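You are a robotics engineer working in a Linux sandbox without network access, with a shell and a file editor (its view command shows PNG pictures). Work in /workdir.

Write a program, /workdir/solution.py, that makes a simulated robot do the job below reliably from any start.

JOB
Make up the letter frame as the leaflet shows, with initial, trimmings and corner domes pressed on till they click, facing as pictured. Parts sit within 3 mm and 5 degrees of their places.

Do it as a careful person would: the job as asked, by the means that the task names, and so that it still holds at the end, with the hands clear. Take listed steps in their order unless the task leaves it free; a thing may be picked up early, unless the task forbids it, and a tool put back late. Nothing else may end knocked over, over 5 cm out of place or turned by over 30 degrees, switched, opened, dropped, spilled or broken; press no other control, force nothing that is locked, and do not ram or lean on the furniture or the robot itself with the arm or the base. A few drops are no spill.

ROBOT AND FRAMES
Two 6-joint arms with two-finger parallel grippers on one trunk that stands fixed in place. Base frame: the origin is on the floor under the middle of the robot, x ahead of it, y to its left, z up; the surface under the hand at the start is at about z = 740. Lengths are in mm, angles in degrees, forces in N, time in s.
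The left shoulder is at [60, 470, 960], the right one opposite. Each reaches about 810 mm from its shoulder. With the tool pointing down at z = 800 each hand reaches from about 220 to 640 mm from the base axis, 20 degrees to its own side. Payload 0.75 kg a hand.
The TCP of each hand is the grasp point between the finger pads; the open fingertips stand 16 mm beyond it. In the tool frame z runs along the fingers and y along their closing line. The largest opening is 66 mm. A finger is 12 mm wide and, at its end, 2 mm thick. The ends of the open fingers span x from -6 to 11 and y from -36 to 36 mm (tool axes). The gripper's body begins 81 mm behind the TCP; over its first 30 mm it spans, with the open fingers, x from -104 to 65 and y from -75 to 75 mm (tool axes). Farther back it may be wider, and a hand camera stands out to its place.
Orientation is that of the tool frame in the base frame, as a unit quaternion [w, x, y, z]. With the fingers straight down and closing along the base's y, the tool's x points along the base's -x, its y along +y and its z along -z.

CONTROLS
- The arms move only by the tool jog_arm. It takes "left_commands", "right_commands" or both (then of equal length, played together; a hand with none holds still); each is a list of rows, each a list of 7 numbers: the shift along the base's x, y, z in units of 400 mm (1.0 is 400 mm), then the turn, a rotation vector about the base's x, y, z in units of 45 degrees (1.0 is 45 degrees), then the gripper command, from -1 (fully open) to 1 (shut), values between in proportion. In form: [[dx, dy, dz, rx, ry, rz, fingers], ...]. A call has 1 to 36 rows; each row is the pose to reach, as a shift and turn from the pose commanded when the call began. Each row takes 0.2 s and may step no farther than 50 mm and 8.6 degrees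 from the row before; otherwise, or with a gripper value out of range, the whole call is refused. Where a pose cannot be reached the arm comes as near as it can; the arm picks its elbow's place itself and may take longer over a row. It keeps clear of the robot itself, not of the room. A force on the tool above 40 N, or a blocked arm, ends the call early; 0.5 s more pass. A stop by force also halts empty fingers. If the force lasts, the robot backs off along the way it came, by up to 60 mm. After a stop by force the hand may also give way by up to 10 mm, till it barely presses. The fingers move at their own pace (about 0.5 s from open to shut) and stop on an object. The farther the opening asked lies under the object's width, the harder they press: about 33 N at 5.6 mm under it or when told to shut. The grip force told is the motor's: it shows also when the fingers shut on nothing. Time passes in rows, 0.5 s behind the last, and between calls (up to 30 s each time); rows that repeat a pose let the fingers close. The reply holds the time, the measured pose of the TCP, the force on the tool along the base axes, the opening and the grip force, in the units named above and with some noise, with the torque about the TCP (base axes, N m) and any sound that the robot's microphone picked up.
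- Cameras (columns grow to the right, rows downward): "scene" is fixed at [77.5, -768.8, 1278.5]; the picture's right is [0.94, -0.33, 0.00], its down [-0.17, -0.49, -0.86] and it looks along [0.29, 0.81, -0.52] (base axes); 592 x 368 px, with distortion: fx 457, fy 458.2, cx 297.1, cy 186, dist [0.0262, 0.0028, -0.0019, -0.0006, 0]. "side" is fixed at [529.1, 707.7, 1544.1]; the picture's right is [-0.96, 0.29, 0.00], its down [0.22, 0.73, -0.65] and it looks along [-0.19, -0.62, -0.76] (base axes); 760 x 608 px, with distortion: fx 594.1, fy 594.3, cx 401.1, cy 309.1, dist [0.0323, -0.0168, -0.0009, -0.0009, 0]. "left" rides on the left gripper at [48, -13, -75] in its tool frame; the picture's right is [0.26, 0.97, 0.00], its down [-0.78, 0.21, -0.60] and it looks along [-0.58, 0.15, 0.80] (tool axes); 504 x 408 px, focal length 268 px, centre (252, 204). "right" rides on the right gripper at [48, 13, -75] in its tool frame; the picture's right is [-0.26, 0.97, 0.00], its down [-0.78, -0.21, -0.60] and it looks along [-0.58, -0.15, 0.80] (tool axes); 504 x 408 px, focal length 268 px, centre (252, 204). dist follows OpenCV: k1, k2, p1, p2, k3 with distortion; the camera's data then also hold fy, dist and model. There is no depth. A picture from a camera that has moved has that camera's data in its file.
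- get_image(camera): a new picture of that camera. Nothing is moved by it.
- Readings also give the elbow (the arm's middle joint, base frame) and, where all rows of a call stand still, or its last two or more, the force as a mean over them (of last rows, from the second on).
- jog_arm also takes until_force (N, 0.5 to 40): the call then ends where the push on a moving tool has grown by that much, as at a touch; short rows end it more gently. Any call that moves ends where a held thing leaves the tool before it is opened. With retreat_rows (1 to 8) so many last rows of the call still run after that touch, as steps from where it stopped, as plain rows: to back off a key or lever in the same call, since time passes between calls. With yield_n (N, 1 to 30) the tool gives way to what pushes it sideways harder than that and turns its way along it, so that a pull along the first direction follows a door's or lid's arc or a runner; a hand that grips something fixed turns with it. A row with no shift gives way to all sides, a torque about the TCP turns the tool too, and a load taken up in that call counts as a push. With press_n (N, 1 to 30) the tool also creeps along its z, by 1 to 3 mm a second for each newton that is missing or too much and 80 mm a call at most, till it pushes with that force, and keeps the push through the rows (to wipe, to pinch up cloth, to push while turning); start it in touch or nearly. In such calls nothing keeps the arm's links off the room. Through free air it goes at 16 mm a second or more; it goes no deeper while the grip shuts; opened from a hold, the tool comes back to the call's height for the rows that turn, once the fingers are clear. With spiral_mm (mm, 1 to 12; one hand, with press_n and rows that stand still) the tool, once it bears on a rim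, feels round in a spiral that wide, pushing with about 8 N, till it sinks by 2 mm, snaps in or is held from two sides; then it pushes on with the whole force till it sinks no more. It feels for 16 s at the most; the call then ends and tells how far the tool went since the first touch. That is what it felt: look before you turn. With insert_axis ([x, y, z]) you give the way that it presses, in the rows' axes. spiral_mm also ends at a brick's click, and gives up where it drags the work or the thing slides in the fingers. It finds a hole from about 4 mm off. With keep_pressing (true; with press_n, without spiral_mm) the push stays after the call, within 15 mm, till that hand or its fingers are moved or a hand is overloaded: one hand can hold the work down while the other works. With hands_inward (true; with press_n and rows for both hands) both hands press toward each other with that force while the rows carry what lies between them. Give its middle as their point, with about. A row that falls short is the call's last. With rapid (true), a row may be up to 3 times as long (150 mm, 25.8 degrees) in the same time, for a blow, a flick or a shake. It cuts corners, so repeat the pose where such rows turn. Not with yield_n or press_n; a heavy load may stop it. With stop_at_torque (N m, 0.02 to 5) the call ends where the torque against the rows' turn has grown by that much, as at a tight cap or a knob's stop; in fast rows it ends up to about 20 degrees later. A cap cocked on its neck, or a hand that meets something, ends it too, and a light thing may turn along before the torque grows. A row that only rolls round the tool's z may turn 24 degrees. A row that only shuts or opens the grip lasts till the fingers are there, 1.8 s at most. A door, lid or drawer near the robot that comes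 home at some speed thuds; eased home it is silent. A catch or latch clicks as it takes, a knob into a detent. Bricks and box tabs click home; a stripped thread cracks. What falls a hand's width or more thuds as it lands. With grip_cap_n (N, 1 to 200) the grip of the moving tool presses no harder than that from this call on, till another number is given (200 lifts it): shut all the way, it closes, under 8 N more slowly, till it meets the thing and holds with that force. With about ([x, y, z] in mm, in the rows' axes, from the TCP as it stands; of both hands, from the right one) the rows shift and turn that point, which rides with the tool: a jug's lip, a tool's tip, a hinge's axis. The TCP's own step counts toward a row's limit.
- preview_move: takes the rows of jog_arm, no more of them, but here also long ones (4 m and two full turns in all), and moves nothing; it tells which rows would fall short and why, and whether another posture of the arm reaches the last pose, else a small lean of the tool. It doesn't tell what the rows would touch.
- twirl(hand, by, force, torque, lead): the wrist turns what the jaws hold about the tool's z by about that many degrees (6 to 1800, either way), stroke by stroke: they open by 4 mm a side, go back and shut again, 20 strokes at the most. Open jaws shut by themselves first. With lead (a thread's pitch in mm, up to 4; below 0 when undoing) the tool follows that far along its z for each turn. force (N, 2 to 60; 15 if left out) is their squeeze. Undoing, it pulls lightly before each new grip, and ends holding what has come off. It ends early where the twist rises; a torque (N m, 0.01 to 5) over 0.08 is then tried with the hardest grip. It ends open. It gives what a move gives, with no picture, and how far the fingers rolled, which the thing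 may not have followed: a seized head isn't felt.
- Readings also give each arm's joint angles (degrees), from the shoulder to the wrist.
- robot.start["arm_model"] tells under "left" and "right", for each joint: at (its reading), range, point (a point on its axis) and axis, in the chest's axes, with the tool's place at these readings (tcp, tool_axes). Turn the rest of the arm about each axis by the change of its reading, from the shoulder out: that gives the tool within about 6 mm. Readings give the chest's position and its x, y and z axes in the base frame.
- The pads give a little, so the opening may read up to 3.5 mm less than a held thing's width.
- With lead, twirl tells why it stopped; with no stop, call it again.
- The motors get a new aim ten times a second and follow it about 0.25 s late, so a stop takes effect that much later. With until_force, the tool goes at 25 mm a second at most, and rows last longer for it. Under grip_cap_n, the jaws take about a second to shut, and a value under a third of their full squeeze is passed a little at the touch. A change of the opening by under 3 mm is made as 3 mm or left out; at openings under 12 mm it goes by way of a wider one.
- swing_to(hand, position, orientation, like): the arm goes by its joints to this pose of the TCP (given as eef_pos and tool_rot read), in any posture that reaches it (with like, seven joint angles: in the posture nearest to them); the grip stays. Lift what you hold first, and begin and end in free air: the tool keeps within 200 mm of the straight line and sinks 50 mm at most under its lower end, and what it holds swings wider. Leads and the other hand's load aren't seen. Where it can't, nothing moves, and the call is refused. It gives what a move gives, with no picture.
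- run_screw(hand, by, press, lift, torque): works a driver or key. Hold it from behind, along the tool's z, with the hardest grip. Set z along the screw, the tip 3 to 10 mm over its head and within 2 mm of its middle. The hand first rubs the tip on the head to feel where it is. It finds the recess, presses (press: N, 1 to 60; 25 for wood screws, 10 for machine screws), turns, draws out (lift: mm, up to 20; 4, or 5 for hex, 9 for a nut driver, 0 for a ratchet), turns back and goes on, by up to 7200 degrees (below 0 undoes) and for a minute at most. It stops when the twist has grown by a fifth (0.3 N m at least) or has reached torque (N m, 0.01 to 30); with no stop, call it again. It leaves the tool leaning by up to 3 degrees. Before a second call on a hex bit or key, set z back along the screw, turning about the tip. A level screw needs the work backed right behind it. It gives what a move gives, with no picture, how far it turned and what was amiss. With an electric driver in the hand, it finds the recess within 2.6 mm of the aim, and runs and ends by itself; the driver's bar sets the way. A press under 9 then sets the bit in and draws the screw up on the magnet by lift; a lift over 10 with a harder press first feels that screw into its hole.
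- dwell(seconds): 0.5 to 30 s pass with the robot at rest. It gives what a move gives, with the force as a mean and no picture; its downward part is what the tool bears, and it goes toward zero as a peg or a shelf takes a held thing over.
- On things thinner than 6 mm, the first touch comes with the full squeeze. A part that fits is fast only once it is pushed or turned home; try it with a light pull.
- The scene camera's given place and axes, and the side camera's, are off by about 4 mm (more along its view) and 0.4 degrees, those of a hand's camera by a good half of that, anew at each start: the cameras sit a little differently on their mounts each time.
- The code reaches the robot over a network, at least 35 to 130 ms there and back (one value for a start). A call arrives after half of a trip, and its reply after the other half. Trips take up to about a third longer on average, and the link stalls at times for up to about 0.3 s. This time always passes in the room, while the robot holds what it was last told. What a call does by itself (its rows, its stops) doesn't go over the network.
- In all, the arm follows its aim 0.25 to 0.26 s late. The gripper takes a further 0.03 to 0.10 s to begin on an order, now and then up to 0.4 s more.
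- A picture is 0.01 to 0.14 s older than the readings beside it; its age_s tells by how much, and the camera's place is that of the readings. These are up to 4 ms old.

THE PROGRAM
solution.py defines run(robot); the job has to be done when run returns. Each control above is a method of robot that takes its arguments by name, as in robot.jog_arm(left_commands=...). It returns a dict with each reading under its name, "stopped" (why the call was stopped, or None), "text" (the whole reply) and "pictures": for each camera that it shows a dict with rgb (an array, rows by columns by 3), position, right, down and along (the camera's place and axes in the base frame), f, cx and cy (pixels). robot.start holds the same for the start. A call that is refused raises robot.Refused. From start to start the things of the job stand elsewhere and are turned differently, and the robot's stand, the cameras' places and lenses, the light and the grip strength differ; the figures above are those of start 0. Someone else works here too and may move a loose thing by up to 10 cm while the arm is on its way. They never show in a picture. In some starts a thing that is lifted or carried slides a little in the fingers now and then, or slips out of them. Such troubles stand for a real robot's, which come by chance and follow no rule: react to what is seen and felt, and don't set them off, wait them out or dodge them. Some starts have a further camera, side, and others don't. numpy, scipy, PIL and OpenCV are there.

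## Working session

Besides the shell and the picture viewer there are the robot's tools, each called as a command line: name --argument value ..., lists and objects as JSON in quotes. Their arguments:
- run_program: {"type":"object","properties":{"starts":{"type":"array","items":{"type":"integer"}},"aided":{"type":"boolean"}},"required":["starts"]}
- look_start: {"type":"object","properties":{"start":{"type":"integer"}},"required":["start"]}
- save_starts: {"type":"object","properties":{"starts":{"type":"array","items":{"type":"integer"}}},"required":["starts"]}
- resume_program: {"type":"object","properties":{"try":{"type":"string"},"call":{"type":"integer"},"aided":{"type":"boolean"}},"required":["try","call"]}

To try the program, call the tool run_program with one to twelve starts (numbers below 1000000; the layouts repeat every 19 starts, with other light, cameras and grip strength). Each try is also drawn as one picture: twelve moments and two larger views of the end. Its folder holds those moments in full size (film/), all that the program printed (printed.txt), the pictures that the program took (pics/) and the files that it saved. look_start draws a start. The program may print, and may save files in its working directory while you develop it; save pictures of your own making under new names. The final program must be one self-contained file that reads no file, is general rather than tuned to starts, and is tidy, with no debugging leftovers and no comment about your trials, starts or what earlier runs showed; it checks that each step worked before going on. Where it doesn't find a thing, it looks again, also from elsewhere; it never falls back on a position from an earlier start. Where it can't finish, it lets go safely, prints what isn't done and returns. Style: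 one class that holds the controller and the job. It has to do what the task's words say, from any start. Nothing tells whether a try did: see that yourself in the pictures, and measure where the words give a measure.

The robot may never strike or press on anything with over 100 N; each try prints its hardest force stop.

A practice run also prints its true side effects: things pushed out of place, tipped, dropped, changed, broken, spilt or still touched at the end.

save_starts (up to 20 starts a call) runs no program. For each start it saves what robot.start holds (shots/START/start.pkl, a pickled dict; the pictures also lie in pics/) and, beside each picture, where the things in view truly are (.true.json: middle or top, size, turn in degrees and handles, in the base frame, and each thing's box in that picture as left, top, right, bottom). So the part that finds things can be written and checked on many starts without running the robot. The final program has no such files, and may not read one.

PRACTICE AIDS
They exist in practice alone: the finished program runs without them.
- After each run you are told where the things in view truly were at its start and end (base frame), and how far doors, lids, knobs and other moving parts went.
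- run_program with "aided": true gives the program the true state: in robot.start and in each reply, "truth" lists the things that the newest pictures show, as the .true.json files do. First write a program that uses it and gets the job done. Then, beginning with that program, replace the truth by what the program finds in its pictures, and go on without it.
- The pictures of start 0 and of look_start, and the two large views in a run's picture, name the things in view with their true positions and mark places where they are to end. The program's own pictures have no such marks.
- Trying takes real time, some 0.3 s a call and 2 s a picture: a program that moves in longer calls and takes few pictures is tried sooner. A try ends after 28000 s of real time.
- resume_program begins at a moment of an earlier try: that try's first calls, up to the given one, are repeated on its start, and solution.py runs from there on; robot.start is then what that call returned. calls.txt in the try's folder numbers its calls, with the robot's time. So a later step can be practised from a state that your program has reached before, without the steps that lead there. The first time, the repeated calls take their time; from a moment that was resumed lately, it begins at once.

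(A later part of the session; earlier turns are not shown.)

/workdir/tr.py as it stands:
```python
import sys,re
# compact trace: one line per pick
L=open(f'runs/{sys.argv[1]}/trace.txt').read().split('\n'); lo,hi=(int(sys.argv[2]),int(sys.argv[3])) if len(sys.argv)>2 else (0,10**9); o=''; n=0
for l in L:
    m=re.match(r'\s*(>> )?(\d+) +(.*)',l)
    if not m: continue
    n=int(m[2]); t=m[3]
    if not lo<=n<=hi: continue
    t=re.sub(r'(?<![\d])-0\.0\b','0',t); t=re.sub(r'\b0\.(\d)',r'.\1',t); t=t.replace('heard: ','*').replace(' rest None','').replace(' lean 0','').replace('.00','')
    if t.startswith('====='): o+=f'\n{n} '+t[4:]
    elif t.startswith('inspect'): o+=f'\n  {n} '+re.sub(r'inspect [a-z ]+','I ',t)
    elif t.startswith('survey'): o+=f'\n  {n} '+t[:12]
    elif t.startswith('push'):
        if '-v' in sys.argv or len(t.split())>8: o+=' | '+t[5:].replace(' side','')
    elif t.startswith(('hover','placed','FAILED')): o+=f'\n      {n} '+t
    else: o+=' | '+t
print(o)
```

run_program --starts '[33,38,12,35]' --aided true

```text
start 33: the program ran to its end; ended at 3466 s after 2151 calls; force stops 0; side effects: none; picture: runs/021_start33/film.png
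truly, at the start (base frame, mm): long moulding middle [550.0, 198.0, 746.0], turned -174.0 degrees; short moulding middle [473.0, 252.0, 746.0], turned 4.0 degrees; long moulding middle [430.0, 303.0, 746.0], turned 1.0 degrees; short moulding middle [510.0, 343.0, 746.0], turned 0.0 degrees; mount card middle [361.0, 96.0, 752.0], turned 25.0 degrees; dotted initial middle [383.0, -43.0, 746.0], turned -8.0 degrees; corner dome middle [412.0, -188.0, 751.0], turned -90.0 degrees; corner dome middle [411.0, -362.0, 751.0], turned -90.0 degrees; corner dome middle [472.0, -246.0, 751.0], turned -90.0 degrees; corner dome middle [531.0, -305.0, 751.0], turned -90.0 degrees; large rose middle [532.0, -247.0, 755.0], turned -90.0 degrees; large rose middle [411.0, -304.0, 755.0], turned -20.0 degrees; small rose middle [472.0, -188.0, 753.0], turned -60.0 degrees; small rose middle [591.0, -363.0, 753.0], turned 50.0 degrees; medium rose middle [471.0, -362.0, 754.0], turned -80.0 degrees; leaf sprig middle [600.0, -195.0, 753.0], turned -40.0 degrees
truly, at the end (base frame, mm): long moulding middle [618.0, 21.0, 754.0], turned 90.0 degrees; short moulding middle [538.0, 124.0, 754.0], turned 0.0 degrees; long moulding middle [459.0, 20.0, 754.0], turned 90.0 degrees; short moulding middle [538.0, -84.0, 754.0], turned -180.0 degrees; mount card middle [557.0, 20.0, 750.0], turned -90.0 degrees; dotted initial middle [556.0, 20.0, 758.0], turned -90.0 degrees; corner dome middle [617.0, 125.0, 767.0], turned -93.0 degrees; corner dome middle [412.0, -361.0, 751.0], turned -90.0 degrees; corner dome middle [618.0, -83.0, 767.0], turned -175.0 degrees; corner dome middle [541.0, -137.0, 748.0], turned 93.0 degrees; large rose middle [582.0, -46.0, 759.0], turned -89.0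 degrees; large rose middle [495.0, 87.0, 759.0], turned -89.0 degrees; small rose middle [546.0, -30.0, 757.0], turned -90.0 degrees; small rose middle [534.0, 72.0, 757.0], turned -91.0 degrees; medium rose middle [520.0, -54.0, 758.0], turned -89.0 degrees; leaf sprig middle [489.0, -48.0, 757.0], turned -86.0 degrees
FAILED the butterfly would not go on
FAILED the corner dome would not go on
FAILED the corner dome would not go on
Stopped: the corner dome would not go on
Not done: butterfly, corner dome, corner dome, corner dome
calls 2151 pictures 350 cpu 136

start 38: the program ran to its end; ended at 2377 s after 1525 calls; force stops 0; side effects: none; picture: runs/021_start38/film.png
truly, at the start (base frame, mm): long moulding middle [425.0, 238.0, 746.0], turned 1.0 degrees; short moulding middle [295.0, 308.0, 746.0], turned 7.0 degrees; long moulding middle [326.0, 381.0, 746.0], turned 168.0 degrees; short moulding middle [455.0, 456.0, 746.0], turned -8.0 degrees; mount card middle [265.0, 158.0, 752.0], turned -4.0 degrees; dotted initial middle [283.0, -49.0, 746.0], turned -108.0 degrees; corner dome middle [298.0, -162.0, 751.0], turned -97.0 degrees; corner dome middle [277.0, -335.0, 751.0], turned -97.0 degrees; corner dome middle [351.0, -227.0, 751.0], turned -97.0 degrees; corner dome middle [404.0, -292.0, 751.0], turned -97.0 degrees; large rose middle [411.0, -234.0, 755.0], turned -97.0 degrees; large rose middle [284.0, -277.0, 755.0], turned -27.0 degrees; small rose middle [358.0, -169.0, 753.0], turned -67.0 degrees; small rose middle [456.0, -356.0, 753.0], turned 43.0 degrees; medium rose middle [337.0, -342.0, 754.0], turned -87.0 degrees; leaf sprig middle [484.0, -191.0, 753.0], turned -47.0 degrees
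truly, at the end (base frame, mm): long moulding middle [517.0, 71.0, 754.0], turned -90.0 degrees; short moulding middle [438.0, 175.0, 754.0], turned 0.0 degrees; long moulding middle [359.0, 71.0, 754.0], turned -90.0 degrees; short moulding middle [438.0, -34.0, 754.0], turned -180.0 degrees; mount card middle [457.0, 70.0, 750.0], turned -90.0 degrees; dotted initial middle [456.0, 70.0, 758.0], turned -90.0 degrees; corner dome middle [517.0, 175.0, 767.0], turned -3.0 degrees; corner dome middle [279.0, -334.0, 751.0], turned -97.0 degrees; corner dome middle [517.0, -33.0, 767.0], turned 171.0 degrees; corner dome middle [359.0, 174.0, 768.0], turned 22.0 degrees; large rose middle [481.0, 4.0, 759.0], turned -90.0 degrees; large rose middle [395.0, 138.0, 759.0], turned -89.0 degrees; small rose middle [446.0, 21.0, 757.0], turned -90.0 degrees; small rose middle [434.0, 123.0, 757.0], turned -90.0 degrees; medium rose middle [419.0, -3.0, 758.0], turned -91.0 degrees; leaf sprig middle [388.0, 2.0, 757.0], turned -91.0 degrees
the left arm was stopped: stopped in row 5 (left hand): the held thing left the tool; the commanded pose is now the measured one
the left arm was stopped: stopped in row 6 (left hand): the held thing left the tool; the commanded pose is now the measured one
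FAILED no grip brings the corner dome to its place
FAILED no grip brings the corner dome to its place
Not done: corner dome, corner dome
calls 1525 pictures 201 cpu 76

start 12: the program ran to its end; ended at 631 s after 293 calls; force stops 0; side effects: none; picture: runs/021_start12/film.png
truly, at the start (base frame, mm): long moulding middle [450.0, 324.0, 746.0], turned 180.0 degrees; short moulding middle [473.0, 138.0, 746.0], turned 3.0 degrees; long moulding middle [330.0, 274.0, 746.0], turned -6.0 degrees; short moulding middle [356.0, 367.0, 746.0], turned 176.0 degrees; mount card middle [267.0, 70.0, 752.0], turned 16.0 degrees; dotted initial middle [294.0, -78.0, 746.0], turned 25.0 degrees; corner dome middle [298.0, -231.0, 751.0], turned -92.0 degrees; corner dome middle [291.0, -405.0, 751.0], turned -92.0 degrees; corner dome middle [356.0, -292.0, 751.0], turned -92.0 degrees; corner dome middle [413.0, -352.0, 751.0], turned -92.0 degrees; large rose middle [416.0, -294.0, 755.0], turned -92.0 degrees; large rose middle [294.0, -347.0, 755.0], turned -22.0 degrees; small rose middle [358.0, -234.0, 753.0], turned -62.0 degrees; small rose middle [471.0, -413.0, 753.0], turned 48.0 degrees; medium rose middle [351.0, -408.0, 754.0], turned -82.0 degrees; leaf sprig middle [485.0, -245.0, 753.0], turned -42.0 degrees
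truly, at the end (base frame, mm): long moulding middle [450.0, 324.0, 746.0], turned 180.0 degrees; short moulding middle [473.0, 138.0, 746.0], turned 3.0 degrees; long moulding middle [330.0, 274.0, 746.0], turned -6.0 degrees; short moulding middle [356.0, 367.0, 746.0], turned 176.0 degrees; mount card middle [406.0, -8.0, 758.0], turned 39.0 degrees; dotted initial middle [294.0, -78.0, 746.0], turned 25.0 degrees; corner dome middle [298.0, -231.0, 751.0], turned -92.0 degrees; corner dome middle [291.0, -405.0, 751.0], turned -92.0 degrees; corner dome middle [356.0, -292.0, 751.0], turned -92.0 degrees; corner dome middle [413.0, -352.0, 751.0], turned -92.0 degrees; large rose middle [416.0, -294.0, 755.0], turned -92.0 degrees; large rose middle [294.0, -347.0, 755.0], turned -22.0 degrees; small rose middle [446.0, -80.0, 757.0], turned -78.0 degrees; small rose middle [471.0, -413.0, 753.0], turned 48.0 degrees; medium rose middle [351.0, -408.0, 754.0], turned -82.0 degrees; leaf sprig middle [485.0, -245.0, 753.0], turned -42.0 degrees
Traceback (most recent call last):
  File "solution.py", line 1538, in run
    if abs(b.board[0,3]-440)<20 and b.board[1,3]<0: drops(b)
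                                                    ~~~~~^^^
  File "solution.py", line 1515, in drops
    part=min([p for p in s.parts if p.kind.name==name and not p.done and not p.regrips],key=lambda p:norm((p.pose-s.board@place)[:2,3]))
  File "solution.py", line 1515, in <lambda>
    part=min([p for p in s.parts if p.kind.name==name and not p.done and not p.regrips],key=lambda p:norm((p.pose-s.board@place)[:2,3]))
                                                                                                           ~~~~~~^~~~~~~~~~~~~~
TypeError: unsupported operand type(s) for -: 'NoneType' and 'float'
calls 293 pictures 66 cpu 54

start 35: the program ran to its end; ended at 3577 s after 2001 calls; force stops 0; side effects: none; picture: runs/021_start35/film.png
truly, at the start (base frame, mm): long moulding middle [514.0, 143.0, 746.0], turned 15.0 degrees; short moulding middle [462.0, 237.0, 746.0], turned -180.0 degrees; long moulding middle [473.0, 355.0, 746.0], turned 1.0 degrees; short moulding middle [453.0, 306.0, 746.0], turned -4.0 degrees; mount card middle [365.0, -3.0, 752.0], turned 3.0 degrees; dotted initial middle [344.0, -112.0, 746.0], turned 1.0 degrees; corner dome middle [402.0, -293.0, 751.0], turned -80.0 degrees; corner dome middle [431.0, -465.0, 751.0], turned -80.0 degrees; corner dome middle [471.0, -341.0, 751.0], turned -80.0 degrees; corner dome middle [539.0, -388.0, 751.0], turned -80.0 degrees; large rose middle [530.0, -331.0, 755.0], turned -80.0 degrees; large rose middle [421.0, -408.0, 755.0], turned -10.0 degrees; small rose middle [461.0, -283.0, 753.0], turned -50.0 degrees; small rose middle [608.0, -435.0, 753.0], turned 60.0 degrees; medium rose middle [490.0, -455.0, 754.0], turned -70.0 degrees; leaf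 sprig middle [588.0, -268.0, 753.0], turned -30.0 degrees
truly, at the end (base frame, mm): long moulding middle [617.0, -31.0, 754.0], turned 90.0 degrees; short moulding middle [538.0, 74.0, 754.0], turned 0.0 degrees; long moulding middle [458.0, -30.0, 754.0], turned 90.0 degrees; short moulding middle [537.0, -135.0, 754.0], turned 180.0 degrees; mount card middle [556.0, -30.0, 750.0], turned -90.0 degrees; dotted initial middle [556.0, -31.0, 758.0], turned -90.0 degrees; corner dome middle [668.0, 77.0, 748.0], turned -91.0 degrees; corner dome middle [432.0, -465.0, 751.0], turned -80.0 degrees; corner dome middle [471.0, -340.0, 751.0], turned -80.0 degrees; corner dome middle [540.0, -388.0, 751.0], turned -80.0 degrees; large rose middle [581.0, -97.0, 759.0], turned -90.0 degrees; large rose middle [495.0, 37.0, 759.0], turned -90.0 degrees; small rose middle [546.0, -80.0, 757.0], turned -91.0 degrees; small rose middle [534.0, 22.0, 757.0], turned -90.0 degrees; medium rose middle [519.0, -104.0, 758.0], turned -91.0 degrees; leaf sprig middle [347.0, -64.0, 749.0], turned -26.0 degrees
FAILED the yellow bead would not go on
FAILED the leaf sprig would not go on
FAILED the corner dome would not go on
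Stopped: the corner dome would not go on
Not done: yellow bead, leaf sprig, corner dome, corner dome, corner dome, corner dome
calls 2001 pictures 367 cpu 200
```

```bash
cd /workdir; python3 tr.py 021_start38 | cut -c1-420; python3 tr.py 021_start12 -v| cut -c1-600
```

```text
 | left 12 rms .25 [-.1 .3 -.2 .4 .6 .2 .0 -.8 1.5 1.5 -1.2 0] [-1.5 -1.1 1.3 0 .1 .0] | right 12 rms .23 [.3 .6 -.7 -1.6 1.3 -.6 0 .2 -.3 .2 .1 0] [-2.3 .7 3.5 -.3 .2 .0] | board [437.4 68.9 747.8] -90.05
  137 survey True 
137 = card [.0 18.0] cpu 36
  141 I .81 .87 [264.8 157.3 750.0] -3.93 [-1.2 -.7] | plan left .05 tilt  | above left .84 [-.4 0] .02 | rise -.32 | shut 57.70 .77 [-.1 .2] -
      173 hover .70 [.0 .0] .12 -.01 57.70 | at [-.7 .7 .5] | set 0 0 .52 0
      185 placed .75 [.8 .7 0] -.07
185 = initial [.0 18.0] cpu 38
  189 I .60 .73 [282.6 -49.5 740.0] -108.14 [2.6 -1.5] | plan left .08 tilt  | above left .56 [-.1 -.3] .17 | rise -.37 | shut 25 .72 [-.2 .5] -.28
      220 hover .73 [-.6 -.3] 2.68 -.35 25.40 | at [-.6 -1.3 -.6] | *snap | -1.1/3 -2.2/5 -2.4/7 -6.0/6 -6.6/10 -6.6/11 -7.8/15 -7.6/2 [-.9 -1.2] | set 0 0 -1.40 1
      247 placed .59 [.8 -.1 0] .57
247 = yellow bead [-30.0 -47.0] cpu 40
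  252 I .29 .93 [343.0 -285.6 744.0] -57.54 [1.0 .4] | plan right 1.14 tilt 30 | above right .92 [.2 1.0] 1 | rise .47 | shut 17.20 .72 [.8 0] -1.10
      274 hover .56 [.4 .0] -2.97 -5.40 17.20
      277 hover .65 [-.5 -1.2] -.64 .40 17.20
  291 I .31 .93 [343.3 -284.6 744.0] -54.70 [.3 1.0] | plan right 1.12 tilt 30 | above right .90 [.6 .4] 1 | rise .52 | shut 17.20 .68 [1.0 -.1] .48
      326 hover .56 [.2 .1] -2.69 -.87 17.20 | at [.3 0 .7] | *snap | -1.9/4 -2.4/6 -6.8/8 -7.2/14 -7.5/14 -7.5/16 -8.9/16 -8.8/6 [.2 .5] | set 0 0 -1.23 2
      347 placed .93 [-.8 .2 .0] -1
347 = white bead [.0 -47.0] cpu 43
  350 I .69 .91 [416.6 -177.6 744.0] -157.22 [.6 .4] | plan right .59 tilt 20 | above right .94 [.6 0] -1 | rise .30 | shut 17.20 .73 [.8 .3] -.39
      379 hover .85 [-.1 .1] .04 .07 17.20 | at [.3 .0 -1.7] | -.3/4 -3.5/4 -3.7/5 -4.0/8 -4.1/10 -4.4/11 -3.2/0 [-.4 -.5] | set 0 0 .89 2
      394 placed .94 [-.8 1.2 .0] -1 | *snap | -1.4/6 -1.5/7 -1.7/12 -1.9/16 -2.6/18 -.5/2 [2.5 4.2] | pressed right .91 [1.0 1.0 .0] -.05 3 | after .94 [-1.0 .8] -1
415 = blue bead [30.0 -47.0] cpu 44
  418 I .42 .95 [290.8 -220.2 744.0] -66.96 [.8 -.2] | plan right .50 tilt 20 | above right .92 [.0 .6] 1 | rise .45 | shut 17.20 .83 [-.6 -.3] -.64
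      447 hover .83 [.0 -.1] .06 -.41 17.20 | at [-.4 .3 -.2] | -.6/8 -.8/11 -5.1/8 -6.2/10 -6.8/13 -6.9/12 -7.8/17 -8.2/18 -8.3/17 -7.9/2 [.8 1.1] | set 0 0 -1.54 3
      469 placed .92 [-2.5 .0 .0] -3 | *snap | -.5/10 -.5/14 -.7/16 -1.6/15 -1.4/4 [-.3 -.5] | pressed right .90 [1.0 1.7 .0] -.12 4 | after .95 [-.5 .3] -2
489 = large rose [67.0 43.0] cpu 46
  492 I .53 .87 [409.8 -235.3 744.0] -97.07 [1.8 .7] | plan right 1.23 tilt 25 | above right .73 [.3 .5] -.16 | rise .27 | shut 27.30 .61 [-.3 -.1] .09
      523 hover .60 [.0 .0] -.14 .08 27.30 | at [.1 -.5 -.5] | *snap | -1.0/5 -1.3/5 -5.2/5 -5.8/11 -6.2/9 -6.4/8 [.2 .5] | set 0 0 .27 5
      536 placed .72 [-.6 .9 .0] .14
536 = small rose [50.0 8.0] cpu 48
  539 I .63 .88 [357.0 -170.1 744.0] -67.07 [1.0 -2.1] | plan right .66 tilt 20 | above right .81 [.2 .5] .10 | rise .32 | shut 21.10 .72 [.6 .0] -.30
      572 hover .64 [-.4 .2] .38 -.46 21.10 | at [.4 -.8 1.3] | *snap | -2.2/4 -2.5/7 -6.8/2 -7.1/9 -8.3/14 -8.0/1 [-.8 -.1] | set 0 0 .02 6
      585 placed .73 [-1.0 .4 0] .02
585 = medium rose [74.0 -19.0] cpu 49
  588 I .42 .89 [336.4 -343.0 744.0] -87 [2.4 1.0] | plan right .48 tilt 10 | above right .87 [.3 .1] -.04 | rise  | shut 23.40 .76 [.1 -1.0] -.32
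      621 hover .78 [.1 -.1] -.04 -.04 23.40 | at [-1.3 1.2 -.6] | set 0 0 6.04 6
      643 hover .70 [.1 .8] -1.85 -.51 23.80 | at [1.2 1.0 1.3] | *snap | -1.2/6 -1.2/8 -2.1/8 -2.9/8 -7.1/4 -8.3/11 -8.1/3 [-1.7 .8] | set 1.70 0 -.02 7
      658 placed .80 [.3 .5 0] -.50
658 = small rose [-52.0 -4.0] cpu 51
  661 I .50 .89 [455.0 -358.0 744.0] 42.95 [1.0 .0] | plan right 4 tilt  rest ([237.3 -5.9 740.0] -90.05) | above right .85 [.4 .2] -.04 | rise -.36 | shut 21.10 .75 [.1 0] .22
      682 hover .76 [0 .1] -.15 -.18 21.10
  697 I .30 .82 [237.7 -7.1 740.0] -88.97 [.4 -1.2] | plan left  tilt  | above left .77 [.5 .1] -.38 | rise 3.23 | shut 21.40 .70 [.1 -.2] .01
      719 hover .54 [-.1 .3] -.29 -.18 21.40 | at [1.9 1.7 3.1] | set 0 0 9.74 7
      732 hover .33 [-.5 -.2] 3.17 -7.58 21.10
      736 hover .47 [-.6 -.9] 6.09 -17.89 21.10
  747 I .30 .80 [237.3 -8.5 740.0] -90.98 [-.4 -1.4] | plan left  tilt  | above left .77 [.4 -.3] .08 | rise 3.04 | shut 21.40 .69 [-.5 -.2] -.59
      771 hover .58 [-.1 .7] -.92 .61 21.40 | at [1.3 1.1 3.8] | set 0 0 10.16 7
      786 hover .50 [-.7 -.6] 5.92 -.17 21.40 | at [-2.7 1.0 1.8] | *snap | -.9/5 -1.7/6 -4.4/3 -5.4/6 -6.0/8 -6.4/11 -7.1/15 -7.1/6 [-1.7 -1.1] | set -1.70 0 1.73 8
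      813 placed .79 [-1.0 -.7 0] .21
813 = large rose [-67.0 -43.0] cpu 55
  818 I .56 .88 [284.1 -277.9 744.0] -26.93 [2.1 .1] | plan right 2.39 tilt 35 | above right .71 [.2 .6] .12 | rise .64 | shut 27.30 .62 [.9 .8] .83
      849 hover .54 [0 -.2] .17 .22 27.30 | at [-.4 -.4 -.3] | *snap | -.3/5 -.6/8 -1.5/11 -5.7/8 -6.7/12 -6.4/0 [.1 2.0] | set 0 0 -.02 9
      870 placed .66 [-1.1 1.0 .0] 1.38
870 = butterfly [-62.0 40.0] cpu 56
  873 I .43 .72 [462.2 -300.2 744.0] -131.95 [.2 -.2] | plan right 4 tilt  rest ([237.3 -5.9 740.0] -90.05) | above right .62 [.4 .2] .04 | rise -.34 | shut 25.40 .63 [-.2 -.1] -2.61
      899 hover .61 [.0 .0] .30 .03 25.40
  914 I .07 .72 [237.1 -6.0 740.0] -90.02 [-.2 -.2] | plan left  tilt  | above left .56 [.2 .5] -.41 | rise 2.95 | shut 25.40 .48 [1.2 .3] 4.49
      943 hover .54 [-.1 .1] -.03 -.14 25.40 | at [-1.4 -.6 1.3] | *snap | set 0 0 2.64 10
      963 placed .69 [-.7 .2 0] -.16
963 = leaf sprig [59.0 -50.0] cpu 60
  968 I .53 .80 [477.0 -184.4 744.0] -47.15 [3.0 3.6] | plan right 6.24 tilt 15 rest ([297.3 -5.9 740.0] -.05) | above right .80 [-.1 -.1] .29 | rise -.12 | shut 14 .38 [.2 -1.1] -11.74
      996 hover .70 [-.1 .1] -.18 -.24 14
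  1011 I .31 .83 [298.0 -5.4 740.0] 17.46 [.6 .5] | plan left 2.22 tilt 35 | above left .72 [.8 .6] -.17 | rise .23 | shut 14 .61 [4.6 .2] 1.87
      1034 hover .80 [.1 .1] -.81 -.38 14 | at [-.6 -.1 -.8] | *snap | -.5/6 -2.3/6 -2.4/9 -2.8/10 -4.9/6 -6.5/9 -6.9/12 -8.0/13 -7.9/-0 [-.5 -.8] | set 0 0 -1.80 11
      1054 placed .65 [-.2 -.3 .0] -1.72
1054 = long moulding [.0 79.0] cpu 62
  1058 I .77 .74 [424.5 237.0 740.0] 1.13 [4.5 1.0] | plan left .67 tilt 10 | above left .56 [-1.3 .4] -.05 | rise -.51 | shut 21.10 .70 [.1 -.2] .12
  1082 I .65 .74 [447.7 226.8 740.0] 1.93 [-29.4 11.7]
  1085 I .76 .74 [448.1 226.7 740.0] 1.92 [.4 -.1] | plan left .64 tilt 10 | above left .50 [-1.8 .3] .14 | rise -.63 | shut 21.10 .57 [0 .2] .74
      1108 hover .46 [-.8 -.3] 1.60 .54 21.10 | at [-.4 .5 .3] | -6.7/2 -11.5/3 -15.8/2 -20.0/5 -19.9/1 [.1 .1] | set 0 0 -.66 11
      1126 placed .60 [-.5 .1 0] -.26
1126 = long moulding [.0 -79.0] cpu 65
  1130 I .81 .74 [325.3 380.1 740.0] 168.06 [-.7 .1] | plan left .09 tilt 5 | above left .57 [-1.6 .4] .07 | rise -.53 | shut 21.10 .64 [-.1 .0] .04
  1157 I .82 .74 [326.4 379.5 740.0] 168.63 [1.2 -.8] | plan left .09 tilt 5 | above left .57 [-1.6 .4] .08 | rise -.53 | shut 21.10 .64 [.1 -.1] .13
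      1184 hover .50 [-.3 -2.5] .02 .08 21.10 | at [-.8 -.3 -.1] | -1.9/2 -4.1/1 -6.1/1 -7.9/2 -9.2/3 -10.5/2 -11.6/2 -13.2/3 -15.5/3 -18.0/2 -18.2/1 [-1.0 1.8] | set 0 0 .95 11
      1207 placed .59 [.7 .1 0] -.27
1207 = short moulding [-104.0 .0] cpu 69
  1210 I .78 .73 [293.7 307.1 740.0] 7.03 [-.3 -.9] | plan left .11 tilt 5 | above left .50 [-1.1 .2] .05 | rise -.40 | shut 21.10 .71 [-.1 -.3] .17
      1235 hover .69 [-.2 .0] .20 .13 21.10 | at [.4 .3 0] | -4.1/2 -7.4/3 -11.1/2 -13.5/8 -13.5/6 [-1.0 .3] | set 0 0 -.52 11
      1249 placed .57 [-1.0 .9 0] -.33
1249 = short moulding [104.0 .0] cpu 70
  1252 I .82 .74 [454.7 455.4 740.0] 171.78 [.7 -.6] | plan left 3.31 tilt 20 lean -4 | above left .49 [-1.1 .3] .02 | rise -.62 | shut 21.10 .66 [-.1 .3] .34
      1274 hover .58 [.0 0] -.03 -.04 21.10 | at [-.5 .6 1.0] | -2.5/3 -5.6/2 -8.2/4 -10.9/4 -13.6/4 -13.9/4 [-.4 -.2] | set 0 0 .36 11
      1287 placed .52 [.2 -.1 0] -.02
1287 = corner dome [-104.0 79.0] cpu 72
  1292 I .33 .76 [298.2 -162.6 744.0] -1.23 [.2 1.4] | plan left 1.71 tilt 30 | above left .84 [.5 .7] - | rise .11 | shut 15.20 .39 [.3 -.1] -
      1324 hover .31 [.3 .0] -3.36 - 15.20 | at [-.2 -.1 .1] | -1.4/4 -3.4/3 -5.0/3 -5.5/7 -5.5/9 -5.9/11 -6.1/12 -7.2/13 -7.5/15 -7.1/2 [-.1 .5] | set 0 0 -.41 11
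      1344 placed .76 [1.0 -1.3 0] - | *snap | pressed left .79 [.5 .7 0] -.78 12 | after .83 [.3 -.6] 
1358 = corner dome [104.0 79.0] cpu 73
  1362 I .34 .71 [351.2 -227.3 744.0] -.10 [1.2 .7] | plan right .49 tilt 20 | above right .87 [-.1 .3]  | rise .19 | shut 14.80 .78 [.4 -.2] 
      1391 hover .69 [.0 .3] -1.72 - 14.80 | at [.3 -.4 .0] | -.7/4 -.9/4 -5.5/4 -5.8/10 -6.2/12 -6.6/13 -8.2/15 -9.6/13 -8.7/2 [.8 .7] | set 0 0 -2.62 12
      1418 placed .81 [-1.4 2.1 .0] - | *snap | -1.4/7 -1.4/8 -1.8/12 -2.2/16 -3.0/19 -2.1/3 [.2 .2] | pressed right .85 [1.9 .9 .0] -.25 13 | after .77 [-.5 1.0] -
1437 = corner dome [-104.0 -79.0] cpu 74
  1440 I .33 .71 [403.8 -292.2 744.0] 1.34 [1.8 -.2] | plan right 2.89 tilt 40 | above right .86 [.2 .3]  | rise .54 | shut 14.80 .65 [.3 0] 
      1466 hover .61 [.0 .1] -1.24  14.80 | at [.2 -.3 -.9] | -.1/8 -4.3/8 -5.9/12 -6.2/12 -6.1/12 -6.6/14 -6.9/16 -6.2/1 [-.2 1.0] | set 0 0 -.81 13
      1492 placed .70 [1.9 -2.5 .0] - | -1.2/6 -1.3/8 -1.4/12 -1.6/16 -1.7/19 -2.2/19 -2.3/22 -2.3/26 -1.4/10 [.1 -.6] | pressed left .89 [.4 1.3 0] -.16 13 | after .84 [.6 -.9] -
  1521 I .04 .54 [358.3 174.3 747.8] 90.84 [-.2 1.3] | plan left 102 tilt 
      1521 FAILED no grip brings the corner dome to its place
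1521 = corner dome [104.0 -79.0] cpu 75
  1524 I .04 .54 [358.1 174.4 747.8] 75.28 [-.2 .1] | plan left 102.11 tilt 10
      1524 FAILED no grip brings the corner dome to its placeTraceback (most recent call last):
  File "/workdir/tr.py", line 3, in <module>
    L=open(f'runs/{sys.argv[1]}/trace.txt').read().split('\n'); lo,hi=(int(sys.argv[2]),int(sys.argv[3])) if len(sys.argv)>2 else (0,10**9); o=''; n=0
                                                                       ~~~^^^^^^^^^^^^^
ValueError: invalid literal for int() with base 10: '-v'
```

```bash
cd /workdir; python3 tr.py 021_start12 0 9999 -v| cut -c1-500; grep -A3 -n 'turned by\|twisted' runs/021_start12/trace.txt | cut -c1-400; python3 tr.py 021_start33 | cut -c1-400
```

```text
 | left 12 rms .28 [.6 .3 .2 -.6 -1.0 3.0 0 -.1 -.2 -2.1 1.1 0] [0 -.6 -5.8 -.1 .0 -.1] | right 12 rms .25 [-.4 -.1 .4 .7 -.7 1.6 0 -.5 .7 .3 0 0] [-1.5 .4 6.4 0 -.1 .2] | board [440.0 -30.4 748.0] -90.07
  130 survey False
  155 survey False
  181 survey False
181 = small rose [50.0 8.0] cpu 50
  184 I .68 .87 [359.9 -234.4 744.0] -62.42 [-.1 -2.4] | plan right  tilt  | above right .86 [.3 0] -.02 | .0/5 .0/2 [0 -.1] | rise .58 | shut 21.40 .70 [-.5 0] -.06
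      214 hover .72 [.0 .1] -.20 .20 21.40 | at [-1.0 .5 1.9] | *snap | -3.2/4 -7.9/6 -8.0/10 -8.7/12 -8.7/4 [-.7 -1.2] | set 0 0 .15 1
      230 placed .86 [.2 -.3 0] -.22 | twisted [0 -.2 12.0] (-.05 .13 -.08) | turned by .85 11.57 ({'name': 'small rose', 'centre': [446.0, -80.0, 757.0], 'size': [23.0, 23.0, 19.0], 'yaw': -78.0, 'tilt': 0, 'foot_top_z': [748.0, 767.0]} {'name': 'small rose', 'centre': [471.0, -413.0, 753.0], 'size': [23.0, 23.0, 19.0], 'yaw': 48.0, 'tilt': 0, 'foot_top_z': [744.0, 762.0]})
244 = card
  248 I .84 .90 [269.6 69.4 750.0] 16.10 [-.4 1.4] | above left .85 [-.1 -.2] -.05 | 0/9 .1/3 [-.1 .0] | rise -.13 | shut 57.80 .72 [-.1 .3] .21
      279 hover .83 [-.1 .1] .26 .01 57.80 | truth ((mount card (406 -8 758) 4))
293 = yellow bead
20:240 twisted [-0.0 -0.2 12.0] (-0.05 0.13 -0.08)
21:244 turned by 0.85 11.57 ({'name': 'small rose', 'centre': [446.0, -80.0, 757.0], 'size': [23.0, 23.0, 19.0], 'yaw': -78.0, 'tilt': 0, 'foot_top_z': [748.0, 767.0]} {'name': 'small rose', 'centre': [471.0, -413.0, 753.0], 'size': [23.0, 23.0, 19.0], 'yaw': 48.0, 'tilt': 0, 'foot_top_z': [744.0, 762.0]})
22-244 ===== card
23-248 inspect card 0.84 0.90 [269.6 69.4 750.0] 16.10 [-0.4 1.4]
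24-252 above left 0.85 [-0.1 -0.2] -0.05
 | left 12 rms .32 [.5 -.5 -.3 -1.6 .5 4.2 .0 .4 -.4 .4 .0 .0] [.1 -.5 3.4 0 -.1 -.2] | right 12 rms .23 [-2.2 .5 -.3 1.4 2.5 .0 0 1.0 -1.9 0 .2 0] [-2.9 .8 3.4 .1 -.1 .0] | board [534.3 15.3 748.1] -90.61
  130 survey False
  153 survey True 
153 = card [.0 18.0] cpu 41
  157 I .84 .89 [358.5 93.2 750.0] 24.19 [.5 1.2] | plan left 6.44 tilt  rest ([358.5 93.2 750.0] -90.61) | above left .76 [-.3 -.1] -.02 | rise -.40 | shut 57.50 .34 [.8 .5] -.07
      185 hover .57 [-.1 0] .05 -.08 57.50
  198 I .73 .88 [357.7 93.0 750.0] -90.53 [-.8 -.3] | plan left 2.44 tilt 35 | above left .83 [.1 .5] .01 | rise .21 | shut 57.50 .73 [.6 0] -.39
      223 hover .64 [.1 0] -.10 .05 57.50 | at [-.1 .2 -2.1] | -6.8/2 -7.0/6 -7.1/10 -7.1/13 -7.2/2 [.6 -.9] | set 0 0 1.74 0
      247 placed .86 [.7 1.3 0] .60
247 = initial [.0 18.0] cpu 44
  250 I .64 .57 [378.5 -45.6 740.0] -8.84 [.5 .4] | plan right 6.65 tilt  rest ([378.5 -45.6 740.0] -105.61) | above right .65 [.2 -.2] .28 | rise .60 | shut 25.20 .77 [.1 .3] -.78
      278 hover .90 [0 .0] .05 -.03 25
  292 I .48 .63 [379.9 -46.9 740.0] -105.96 [1.4 -1.3] | plan left 2.60 tilt 35 | above left .62 [-2.5 .2] .72 | rise .01 | shut 25.80 .54 [.3 .3] -1.12
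      328 hover .42 [.7 -.5] -.97 .84 25.40 | at [.4 .1 -1.3] | *snap | -.9/4 -.9/6 -2.6/8 -3.3/8 -3.3/8 -4.6/10 -5.1/9 -3.8/0 [.3 -.4] | set 0 0 .59 1
      346 placed .68 [.6 1.1 .0] -.52
346 = yellow bead [-30.0 -47.0] cpu 49
  350 I .34 .94 [465.4 -309.0 744.0] -51.49 [1.4 -1.0] | plan right 1.38 tilt 30 | above right .92 [.9 .1] 1 | rise 1.06 | shut 17 .83 [.0 .2] .54
      380 hover .54 [-.1 .2] -1.25 -1.45 17 | at [.1 .0 -1.0] | -3.9/4 -4.1/8 -4.2/11 -4.4/16 -4.4/15 -4.5/17 -3.9/2 [.7 .6] | set 0 0 1.52 1
      401 placed .94 [-2.0 2.2 .0] 3 | *snap | pressed right .92 [2.8 2.5 .0] .15 2 | after .93 [-.8 1.5] 2
427 = white bead [.0 -47.0] cpu 51
  430 I .75 .95 [527.2 -193.0 744.0] -151.50 [1.2 1.0] | plan right .83 tilt 25 | above right .95 [.8 -.4] -1 | rise .87 | shut 17 .80 [.2 -.4] -.09
      457 hover .78 [-.1 .1] -1.08 -.96 17 | at [0 .2 .3] | set 0 0 6.97 2
      471 hover .79 [.0 .0] -.85 -.41 17 | at [-.6 -.2 -.1] | -.1/5 -.7/8 -.7/8 -5.4/8 -5.6/11 -5.7/15 -5.9/16 -5.2/3 [.2 .5] | set -1.70 0 1.01 2
      489 placed .93 [-1.5 1.0 .0] -2 | *snap | -.3/8 -.7/16 -.8/18 -1.7/18 -1.2/4 [0 -.4] | pressed right .94 [1.3 1.7 .0]  3 | after .96 [-.5 .2] -1
512 = blue bead [30.0 -47.0] cpu 53
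  515 I .54 .93 [406.6 -248.9 744.0] -61.25 [.6 1.1] | plan right .54 tilt 20 | above right .93 [.4 .2] 2 | rise .43 | shut 17 .67 [.1 .4] 1.24
      546 hover .76 [-.1 .2] -1.10 .17 17 | at [.3 -.9 .2] | -1.5/4 -4.1/3 -5.2/6 -5.2/7 -5.4/12 -5.5/11 -5.9/16 -5.9/16 -4.9/2 [-.1 1.3] | set 0 0 1.38 3
      563 placed .91 [-1.7 2.0 .0] 1 | *snap | -.3/6 -.6/10 -.8/14 -1.5/17 -1.5/16 -2.1/20 0/0 [1.2 1.3] | pressed right .89 [2.5 2.0 .0] -.08 4 | after .92 [-.7 1.2] 1
581 = large rose [67.0 43.0] cpu 55
  584 I .55 .85 [526.7 -251.8 744.0] -91.42 [2.7 .2] | plan right 1.82 tilt 30 | above right .62 [.7 .2] -.01 | rise 1.06 | shut 27.30 .58 [.0 0] .06
      609 hover .58 [.0 .1] -.43 .02 27.30 | at [0 -.5 -.6] | *snap | -.5/4 -4.8/8 -5.1/13 -6.1/13 -6.0/3 [.7 .8] | set 0 0 .34 5
      633 placed .69 [-1.0 1.7 .0] .60
633 = small rose [50.0 8.0] cpu 56
  636 I .71 .86 [467.4 -192.1 744.0] -61.13 [1.4 -.1] | plan right .92 tilt 25 | above right .72 [.7 .4] .35 | rise .74 | shut 21 .60 [1.1 -.2] .39
      660 hover .62 [-.2 -.1] .56 .20 21 | at [1.6 .3 1.3] | *snap | -2.3/3 -2.8/5 -3.4/7 -3.7/7 -7.9/7 -8.3/10 -9.3/12 -9.0/1 [-.3 -1.0] | set 0 0 -1.06 6
      675 placed .73 [-.5 .6 .0] -.20
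675 = medium rose [74.0 -19.0] cpu 57
  678 I .46 .87 [464.6 -367.3 744.0] -81.35 [2.6 .7] | plan right .88 tilt 10 | above right .85 [.2 -.3] -.07 | rise .55 | shut 23.30 .74 [.5 -.7] .58
      707 hover .76 [.1 .1] -.18 .03 23.30 | at [.2 -1.2 -1.6] | *snap | set 0 0 -.46 7
      729 placed .83 [-.5 .6 0] .47
729 = small rose [-52.0 -4.0] cpu 58
  733 I .59 .86 [584.4 -370.3 744.0] 48.77 [.4 -.3] | plan right 4.44 tilt  rest ([334.2 2.4 740.0] -90.61) | above right .82 [.3 .1] -.03 | rise .26 | shut 21 .77 [.0 .2] 1.02
      770 hover .74 [.0 .1] -.35 -.11 21
  781 I .44 .82 [335.1 2.6 740.0] -90.70 [.9 .1] | plan left .44 tilt 15 | above left .76 [-.4 -.2] .63 | rise -.28 | shut 21 .59 [.2 .2] .97
      802 hover .55 [-.1 .1] -.11 .30 21 | at [.6 .6 -1.1] | *snap | set 0 0 .29 8
      820 placed .78 [.6 .8 0] -1.07
820 = large rose [-67.0 -43.0] cpu 61
  824 I .41 .87 [405.7 -307.2 744.0] -21.33 [1.7 .8] | plan right 3.49 tilt 35 | above right .64 [.7 0] .24 | rise 1.09 | shut 26.90 .57 [.2 .5] 1.40
      855 hover .51 [.1 0] -.27  26.90 | at [1.1 -1.2 -.7] | *snap | -1.9/4 -5.1/5 -5.3/7 -5.4/8 -6.3/12 -6.3/2 [-1.3 1.5] | set 0 0 .04 9
      881 placed .68 [-1.0 1.2 .0] .59
881 = butterfly [-62.0 40.0] cpu 62
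  884 I .31 .36 [583.8 -312.9 744.0] -124.62 [-.2 -.9]
  907 survey True 
  910 I .32 .39 [583.1 -313.0 744.0] -125.03 [3.1 1.0]
  935 survey True 
  938 I .32 .38 [583.3 -312.8 744.0] -125.54 [3.3 -.8]
  962 survey True 
  965 I .32 .37 [583.3 -312.7 744.0] -125.08 [3.3 -.7]
  990 survey True 
  993 I .32 .36 [583.2 -312.9 744.0] -125.10 [3.2 1.1]
  1016 survey True 
      1016 FAILED the butterfly would not go on
1016 = leaf sprig [59.0 -50.0] cpu 93
  1020 I .52 .70 [587.1 -194.7 744.0] -40.86 [1.1 3.3] | plan right 9.37 tilt 15 rest ([334.2 2.4 740.0] -15.61) | above right .79 [.5 .1] -.44 | rise .35 | shut 13.90 .53 [3.0 -.4] 2.23
      1062 hover .75 [.3 -.2] -.55 -.30 13.90
  1076 I .31 .85 [334.4 3.2 740.0] -19.01 [.2 .7] | plan left 4.60 tilt 40 | above left .75 [.2 .0]  | rise -.12 | shut 13.90 .80 [3.3 -.1] -.03
      1103 hover .88 [.1 .0] -.66 -.23 13.90 | at [1.0 -1.0 .5] | *snap | -.3/4 -1.4/8 -5.6/6 -6.7/8 -6.4/2 [1.5 .2] | set 0 0 .84 10
      1127 placed .63 [1.5 .7 .0] 3.23
1127 = long moulding [.0 79.0] cpu 96
  1131 I .76 .76 [549.0 193.4 740.0] 5.24 [3.0 -.6] | plan left 14.84 tilt 35 lean 12 | above left .58 [-.4 .3] .04 | rise .80 | shut 21 .57 [-.2 .1] .18
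      1162 hover .60 [0 .0] .01 .22 21 | at [-.5 -.6 .5] | set 0 0 18.80 10
      1174 hover .55 [.1 .5] -.43 .32 21 | at [-.9 .2 .0] | -3.7/4 -4.9/6 -5.4/9 -5.4/12 -5.6/13 -5.4/2 [.5 -.7] | set -1.70 0 13.47 10
      1193 placed .67 [.8 .8 0] .13
1193 = long moulding [.0 -79.0] cpu 98
  1197 I .79 .80 [429.4 299.2 740.0] .62 [1.4 1.2] | plan left .48 tilt 5 | above left .74 [-.9 .5] -.04 | rise .34 | shut 21 .67 [.4 0] .35
      1221 hover .61 [.1 -.2] -.12  21 | at [.2 .4 -.9] | -.5/4 -.5/6 -5.5/4 -10.0/5 -15.5/4 -18.4/11 -17.9/2 [-.8 0] | set 0 0 -.27 10
      1243 placed .66 [-.1 1.0 0] .07
1243 = short moulding [-104.0 .0] cpu 100
  1246 I .76 .76 [472.2 248.0 740.0] 3.14 [2.2 .0] | plan left .20 tilt 10 | above left .65 [-.6 .3] .06 | rise .26 | shut 21 .61 [1.9 -.2] -.08
      1277 hover .55 [0 .1] .06 .02 21 | at [-.4 -.7 .3] | -3.7/3 -7.0/2 -9.8/3 -13.0/5 -13.1/1 [.2 1.2] | set 0 0 .34 10
      1301 placed .61 [-.2 .5 0] .17
1301 = short moulding [104.0 .0] cpu 102
  1304 I .83 .78 [509.3 339.0 740.0] -.39 [1.3 1.0] | plan left 4.87 tilt  rest ([334.2 2.4 740.0] -60.61) | above left .70 [.0 .2] -.01 | rise .41 | shut 21 .63 [.4 0] -.03
      1337 hover .51 [-.1 .3] .31 .24 21
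  1356 I .72 .74 [333.8 1.6 740.0] 118.94 [-.4 -.8] | plan right .87 tilt 20 | above right .61 [.2 2.3] .05 | rise .99 | shut 21 .54 [.8 .0] .40
      1388 hover .61 [0 .0] -.01  21 | at [.6 .4 -.3] | -1.1/7 -1.2/6 -4.4/4 -9.6/3 -13.0/6 -13.0/2 [-.1 -.7] | set 0 0 -.28 10
      1413 placed .70 [.3 -.6 0] -.14
1413 = corner dome [-104.0 79.0] cpu 105
  1416 I .38 .78 [407.7 -190.8 744.0] -2.54 [1.7 1.2] | plan right 4.94 tilt  rest ([334.2 2.4 740.0] -90.61) | above right .82 [.5 .5] - | rise .11 | shut 14.90 .72 [-.1 -.2] 
      1442 hover .67 [-.1 .8] -1.98  14.90
  1455 I .26 .91 [334.2 1.4 740.0] 3.67 [.0 -1.0] | plan left .94 tilt 25 | above left .90 [-.1 -.4] - | rise -.22 | shut 14.90 .49 [1.8 .3] -
      1479 hover .63 [.0 -.2] .64  14.90 | at [.6 .4 -.7] | -3.5/3 -4.7/6 -4.8/9 -4.9/10 -5.0/12 -5.1/15 -5.4/15 -5.0/3 [.4 -.3] | set 0 0 .88 10
      1495 placed .81 [-.6 -2.0 .0]  | *snap | pressed left .77 [1.9 -.5 .0] .94 11 | after .78 [-.4 -1.1] -
1518 = corner dome [104.0 79.0] cpu 107
  1522 I .37 .76 [466.7 -250.1 744.0] -2.68 [2.7 -.1] | plan right 1.27 tilt 30 | above right .89 [.4 .0]  | rise .82 | shut 14.90 .81 [.5 .6] 
      1547 hover .63 [-.3 .2] -  14.90 | at [-.3 0 -1.8] | -2.7/4 -3.4/5 -3.5/6 -3.9/9 -4.0/12 -5.5/10 -5.6/11 -6.3/14 -6.8/14 -4.5/2 [1.1 .6] | set 0 0 -1.66 11
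      1572 placed .87 [-1.1 2.6 .0] - | -.5/8 -.8/14 -1.6/15 -1.6/16 -1.6/17 -1.8/22 -2.0/26 -2.1/30 .3/3 [.8 .6] | pressed right .83 [3.2 1.1 .0] -.57 11 | after .85 [-1.1 2.6] 
  1607 I .22 .26 [624.5 -84.4 740.0] -38.51 [12.3 5.1]
  1630 survey False
  1654 survey True 
  1657 I .36 .84 [526.3 -310.2 744.0] 5.27 [2.3 -.2] | plan right 1.27 tilt 30 | above right .90 [.2 -.2] - | rise .83 | shut 14.70 .73 [1.0 .1] 
      1684 hover .58 [.0 -.1] .05  14.70 | at [2.5 1.1 6.4] | -.4/10 -1.3/14 -1.3/14 -2.4/16 -3.0/14 -2.4/8 [1.3 -.1] | set 0 0 10.41 11
      1708 hover .51 [-.1 2.0] 1.78  14.90 | at [.4 -.4 6.6] | *snap | -.2/10 -2.1/12 -2.2/14 -9.4/12 -9.6/10 [-1.1 -1.1] | set -1.70 0 4.24 12
      1719 hover .35 [0 5.7] -.71 - 14.90
      1722 hover .34 [0 5.7] -.49  14.90
  1739 I .37 .81 [526.0 -306.2 744.0] 6.20 [-.3 4.0] | plan right 1.27 tilt 30 | above right .90 [.3 -.5] - | rise .87 | shut 15.10 .74 [1.3 .5] -
      1762 hover .58 [.2 -.3] .07  15.10 | at [1.6 2.4 5.0] | -.3/11 -1.3/12 -1.3/12 -1.8/14 -1.7/7 [.5 -.1] | set 0 0 10.22 12
      1785 hover .51 [.8 1.0] -3.50  15.10 | at [-.3 -.6 4.9] | -.7/10 -.7/10 -1.5/12 -2.6/12 -3.4/15 -4.6/14 -5.0/15 -7.5/15 -8.3/16 -8.6/17 -9.1/18 -9.5/19 -9.2/10 [-.7 -.1] | set -1.70 0 2.42 12
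      1815 placed .90 [-.1 2.3 .0] - | -.4/9 -.7/11 -.9/16 -.9/17 -1.1/22 -1.2/26 -1.0/31 .9/2 [1.6 1.4] | pressed right .87 [2.0 .9 .0] -.69 12 | after .83 [.2 2.0] 
  1845 I .21 .27 [620.1 -85.8 740.0] -9.46 [7.9 3.7]
  1869 survey False
  1893 survey True 
      1893 FAILED the corner dome would not go on
1893 = corner dome [-104.0 -79.0] cpu 117
  1897 I .21 .40 [534.8 -141.2 740.0] 11.82 [.8 4.8]
  1921 survey False
  1946 survey True 
  1950 I .20 .34 [534.8 -141.2 740.0] .08 [.8 4.8]
  1973 survey False
  1996 survey True 
  2000 I .20 .37 [534.9 -141.0 740.0] -1.38 [.9 5.0]
  2025 survey False
  2049 survey True 
  2053 I .20 .48 [534.8 -141.0 740.0] -1.62 [.8 5.0]
  2076 survey False
  2099 survey True 
  2103 I .19 .41 [535.2 -141.0 740.0] 16.78 [1.2 5.0]
  2127 survey False
  2150 survey True 
      2150 FAILED the corner dome would not go on
```

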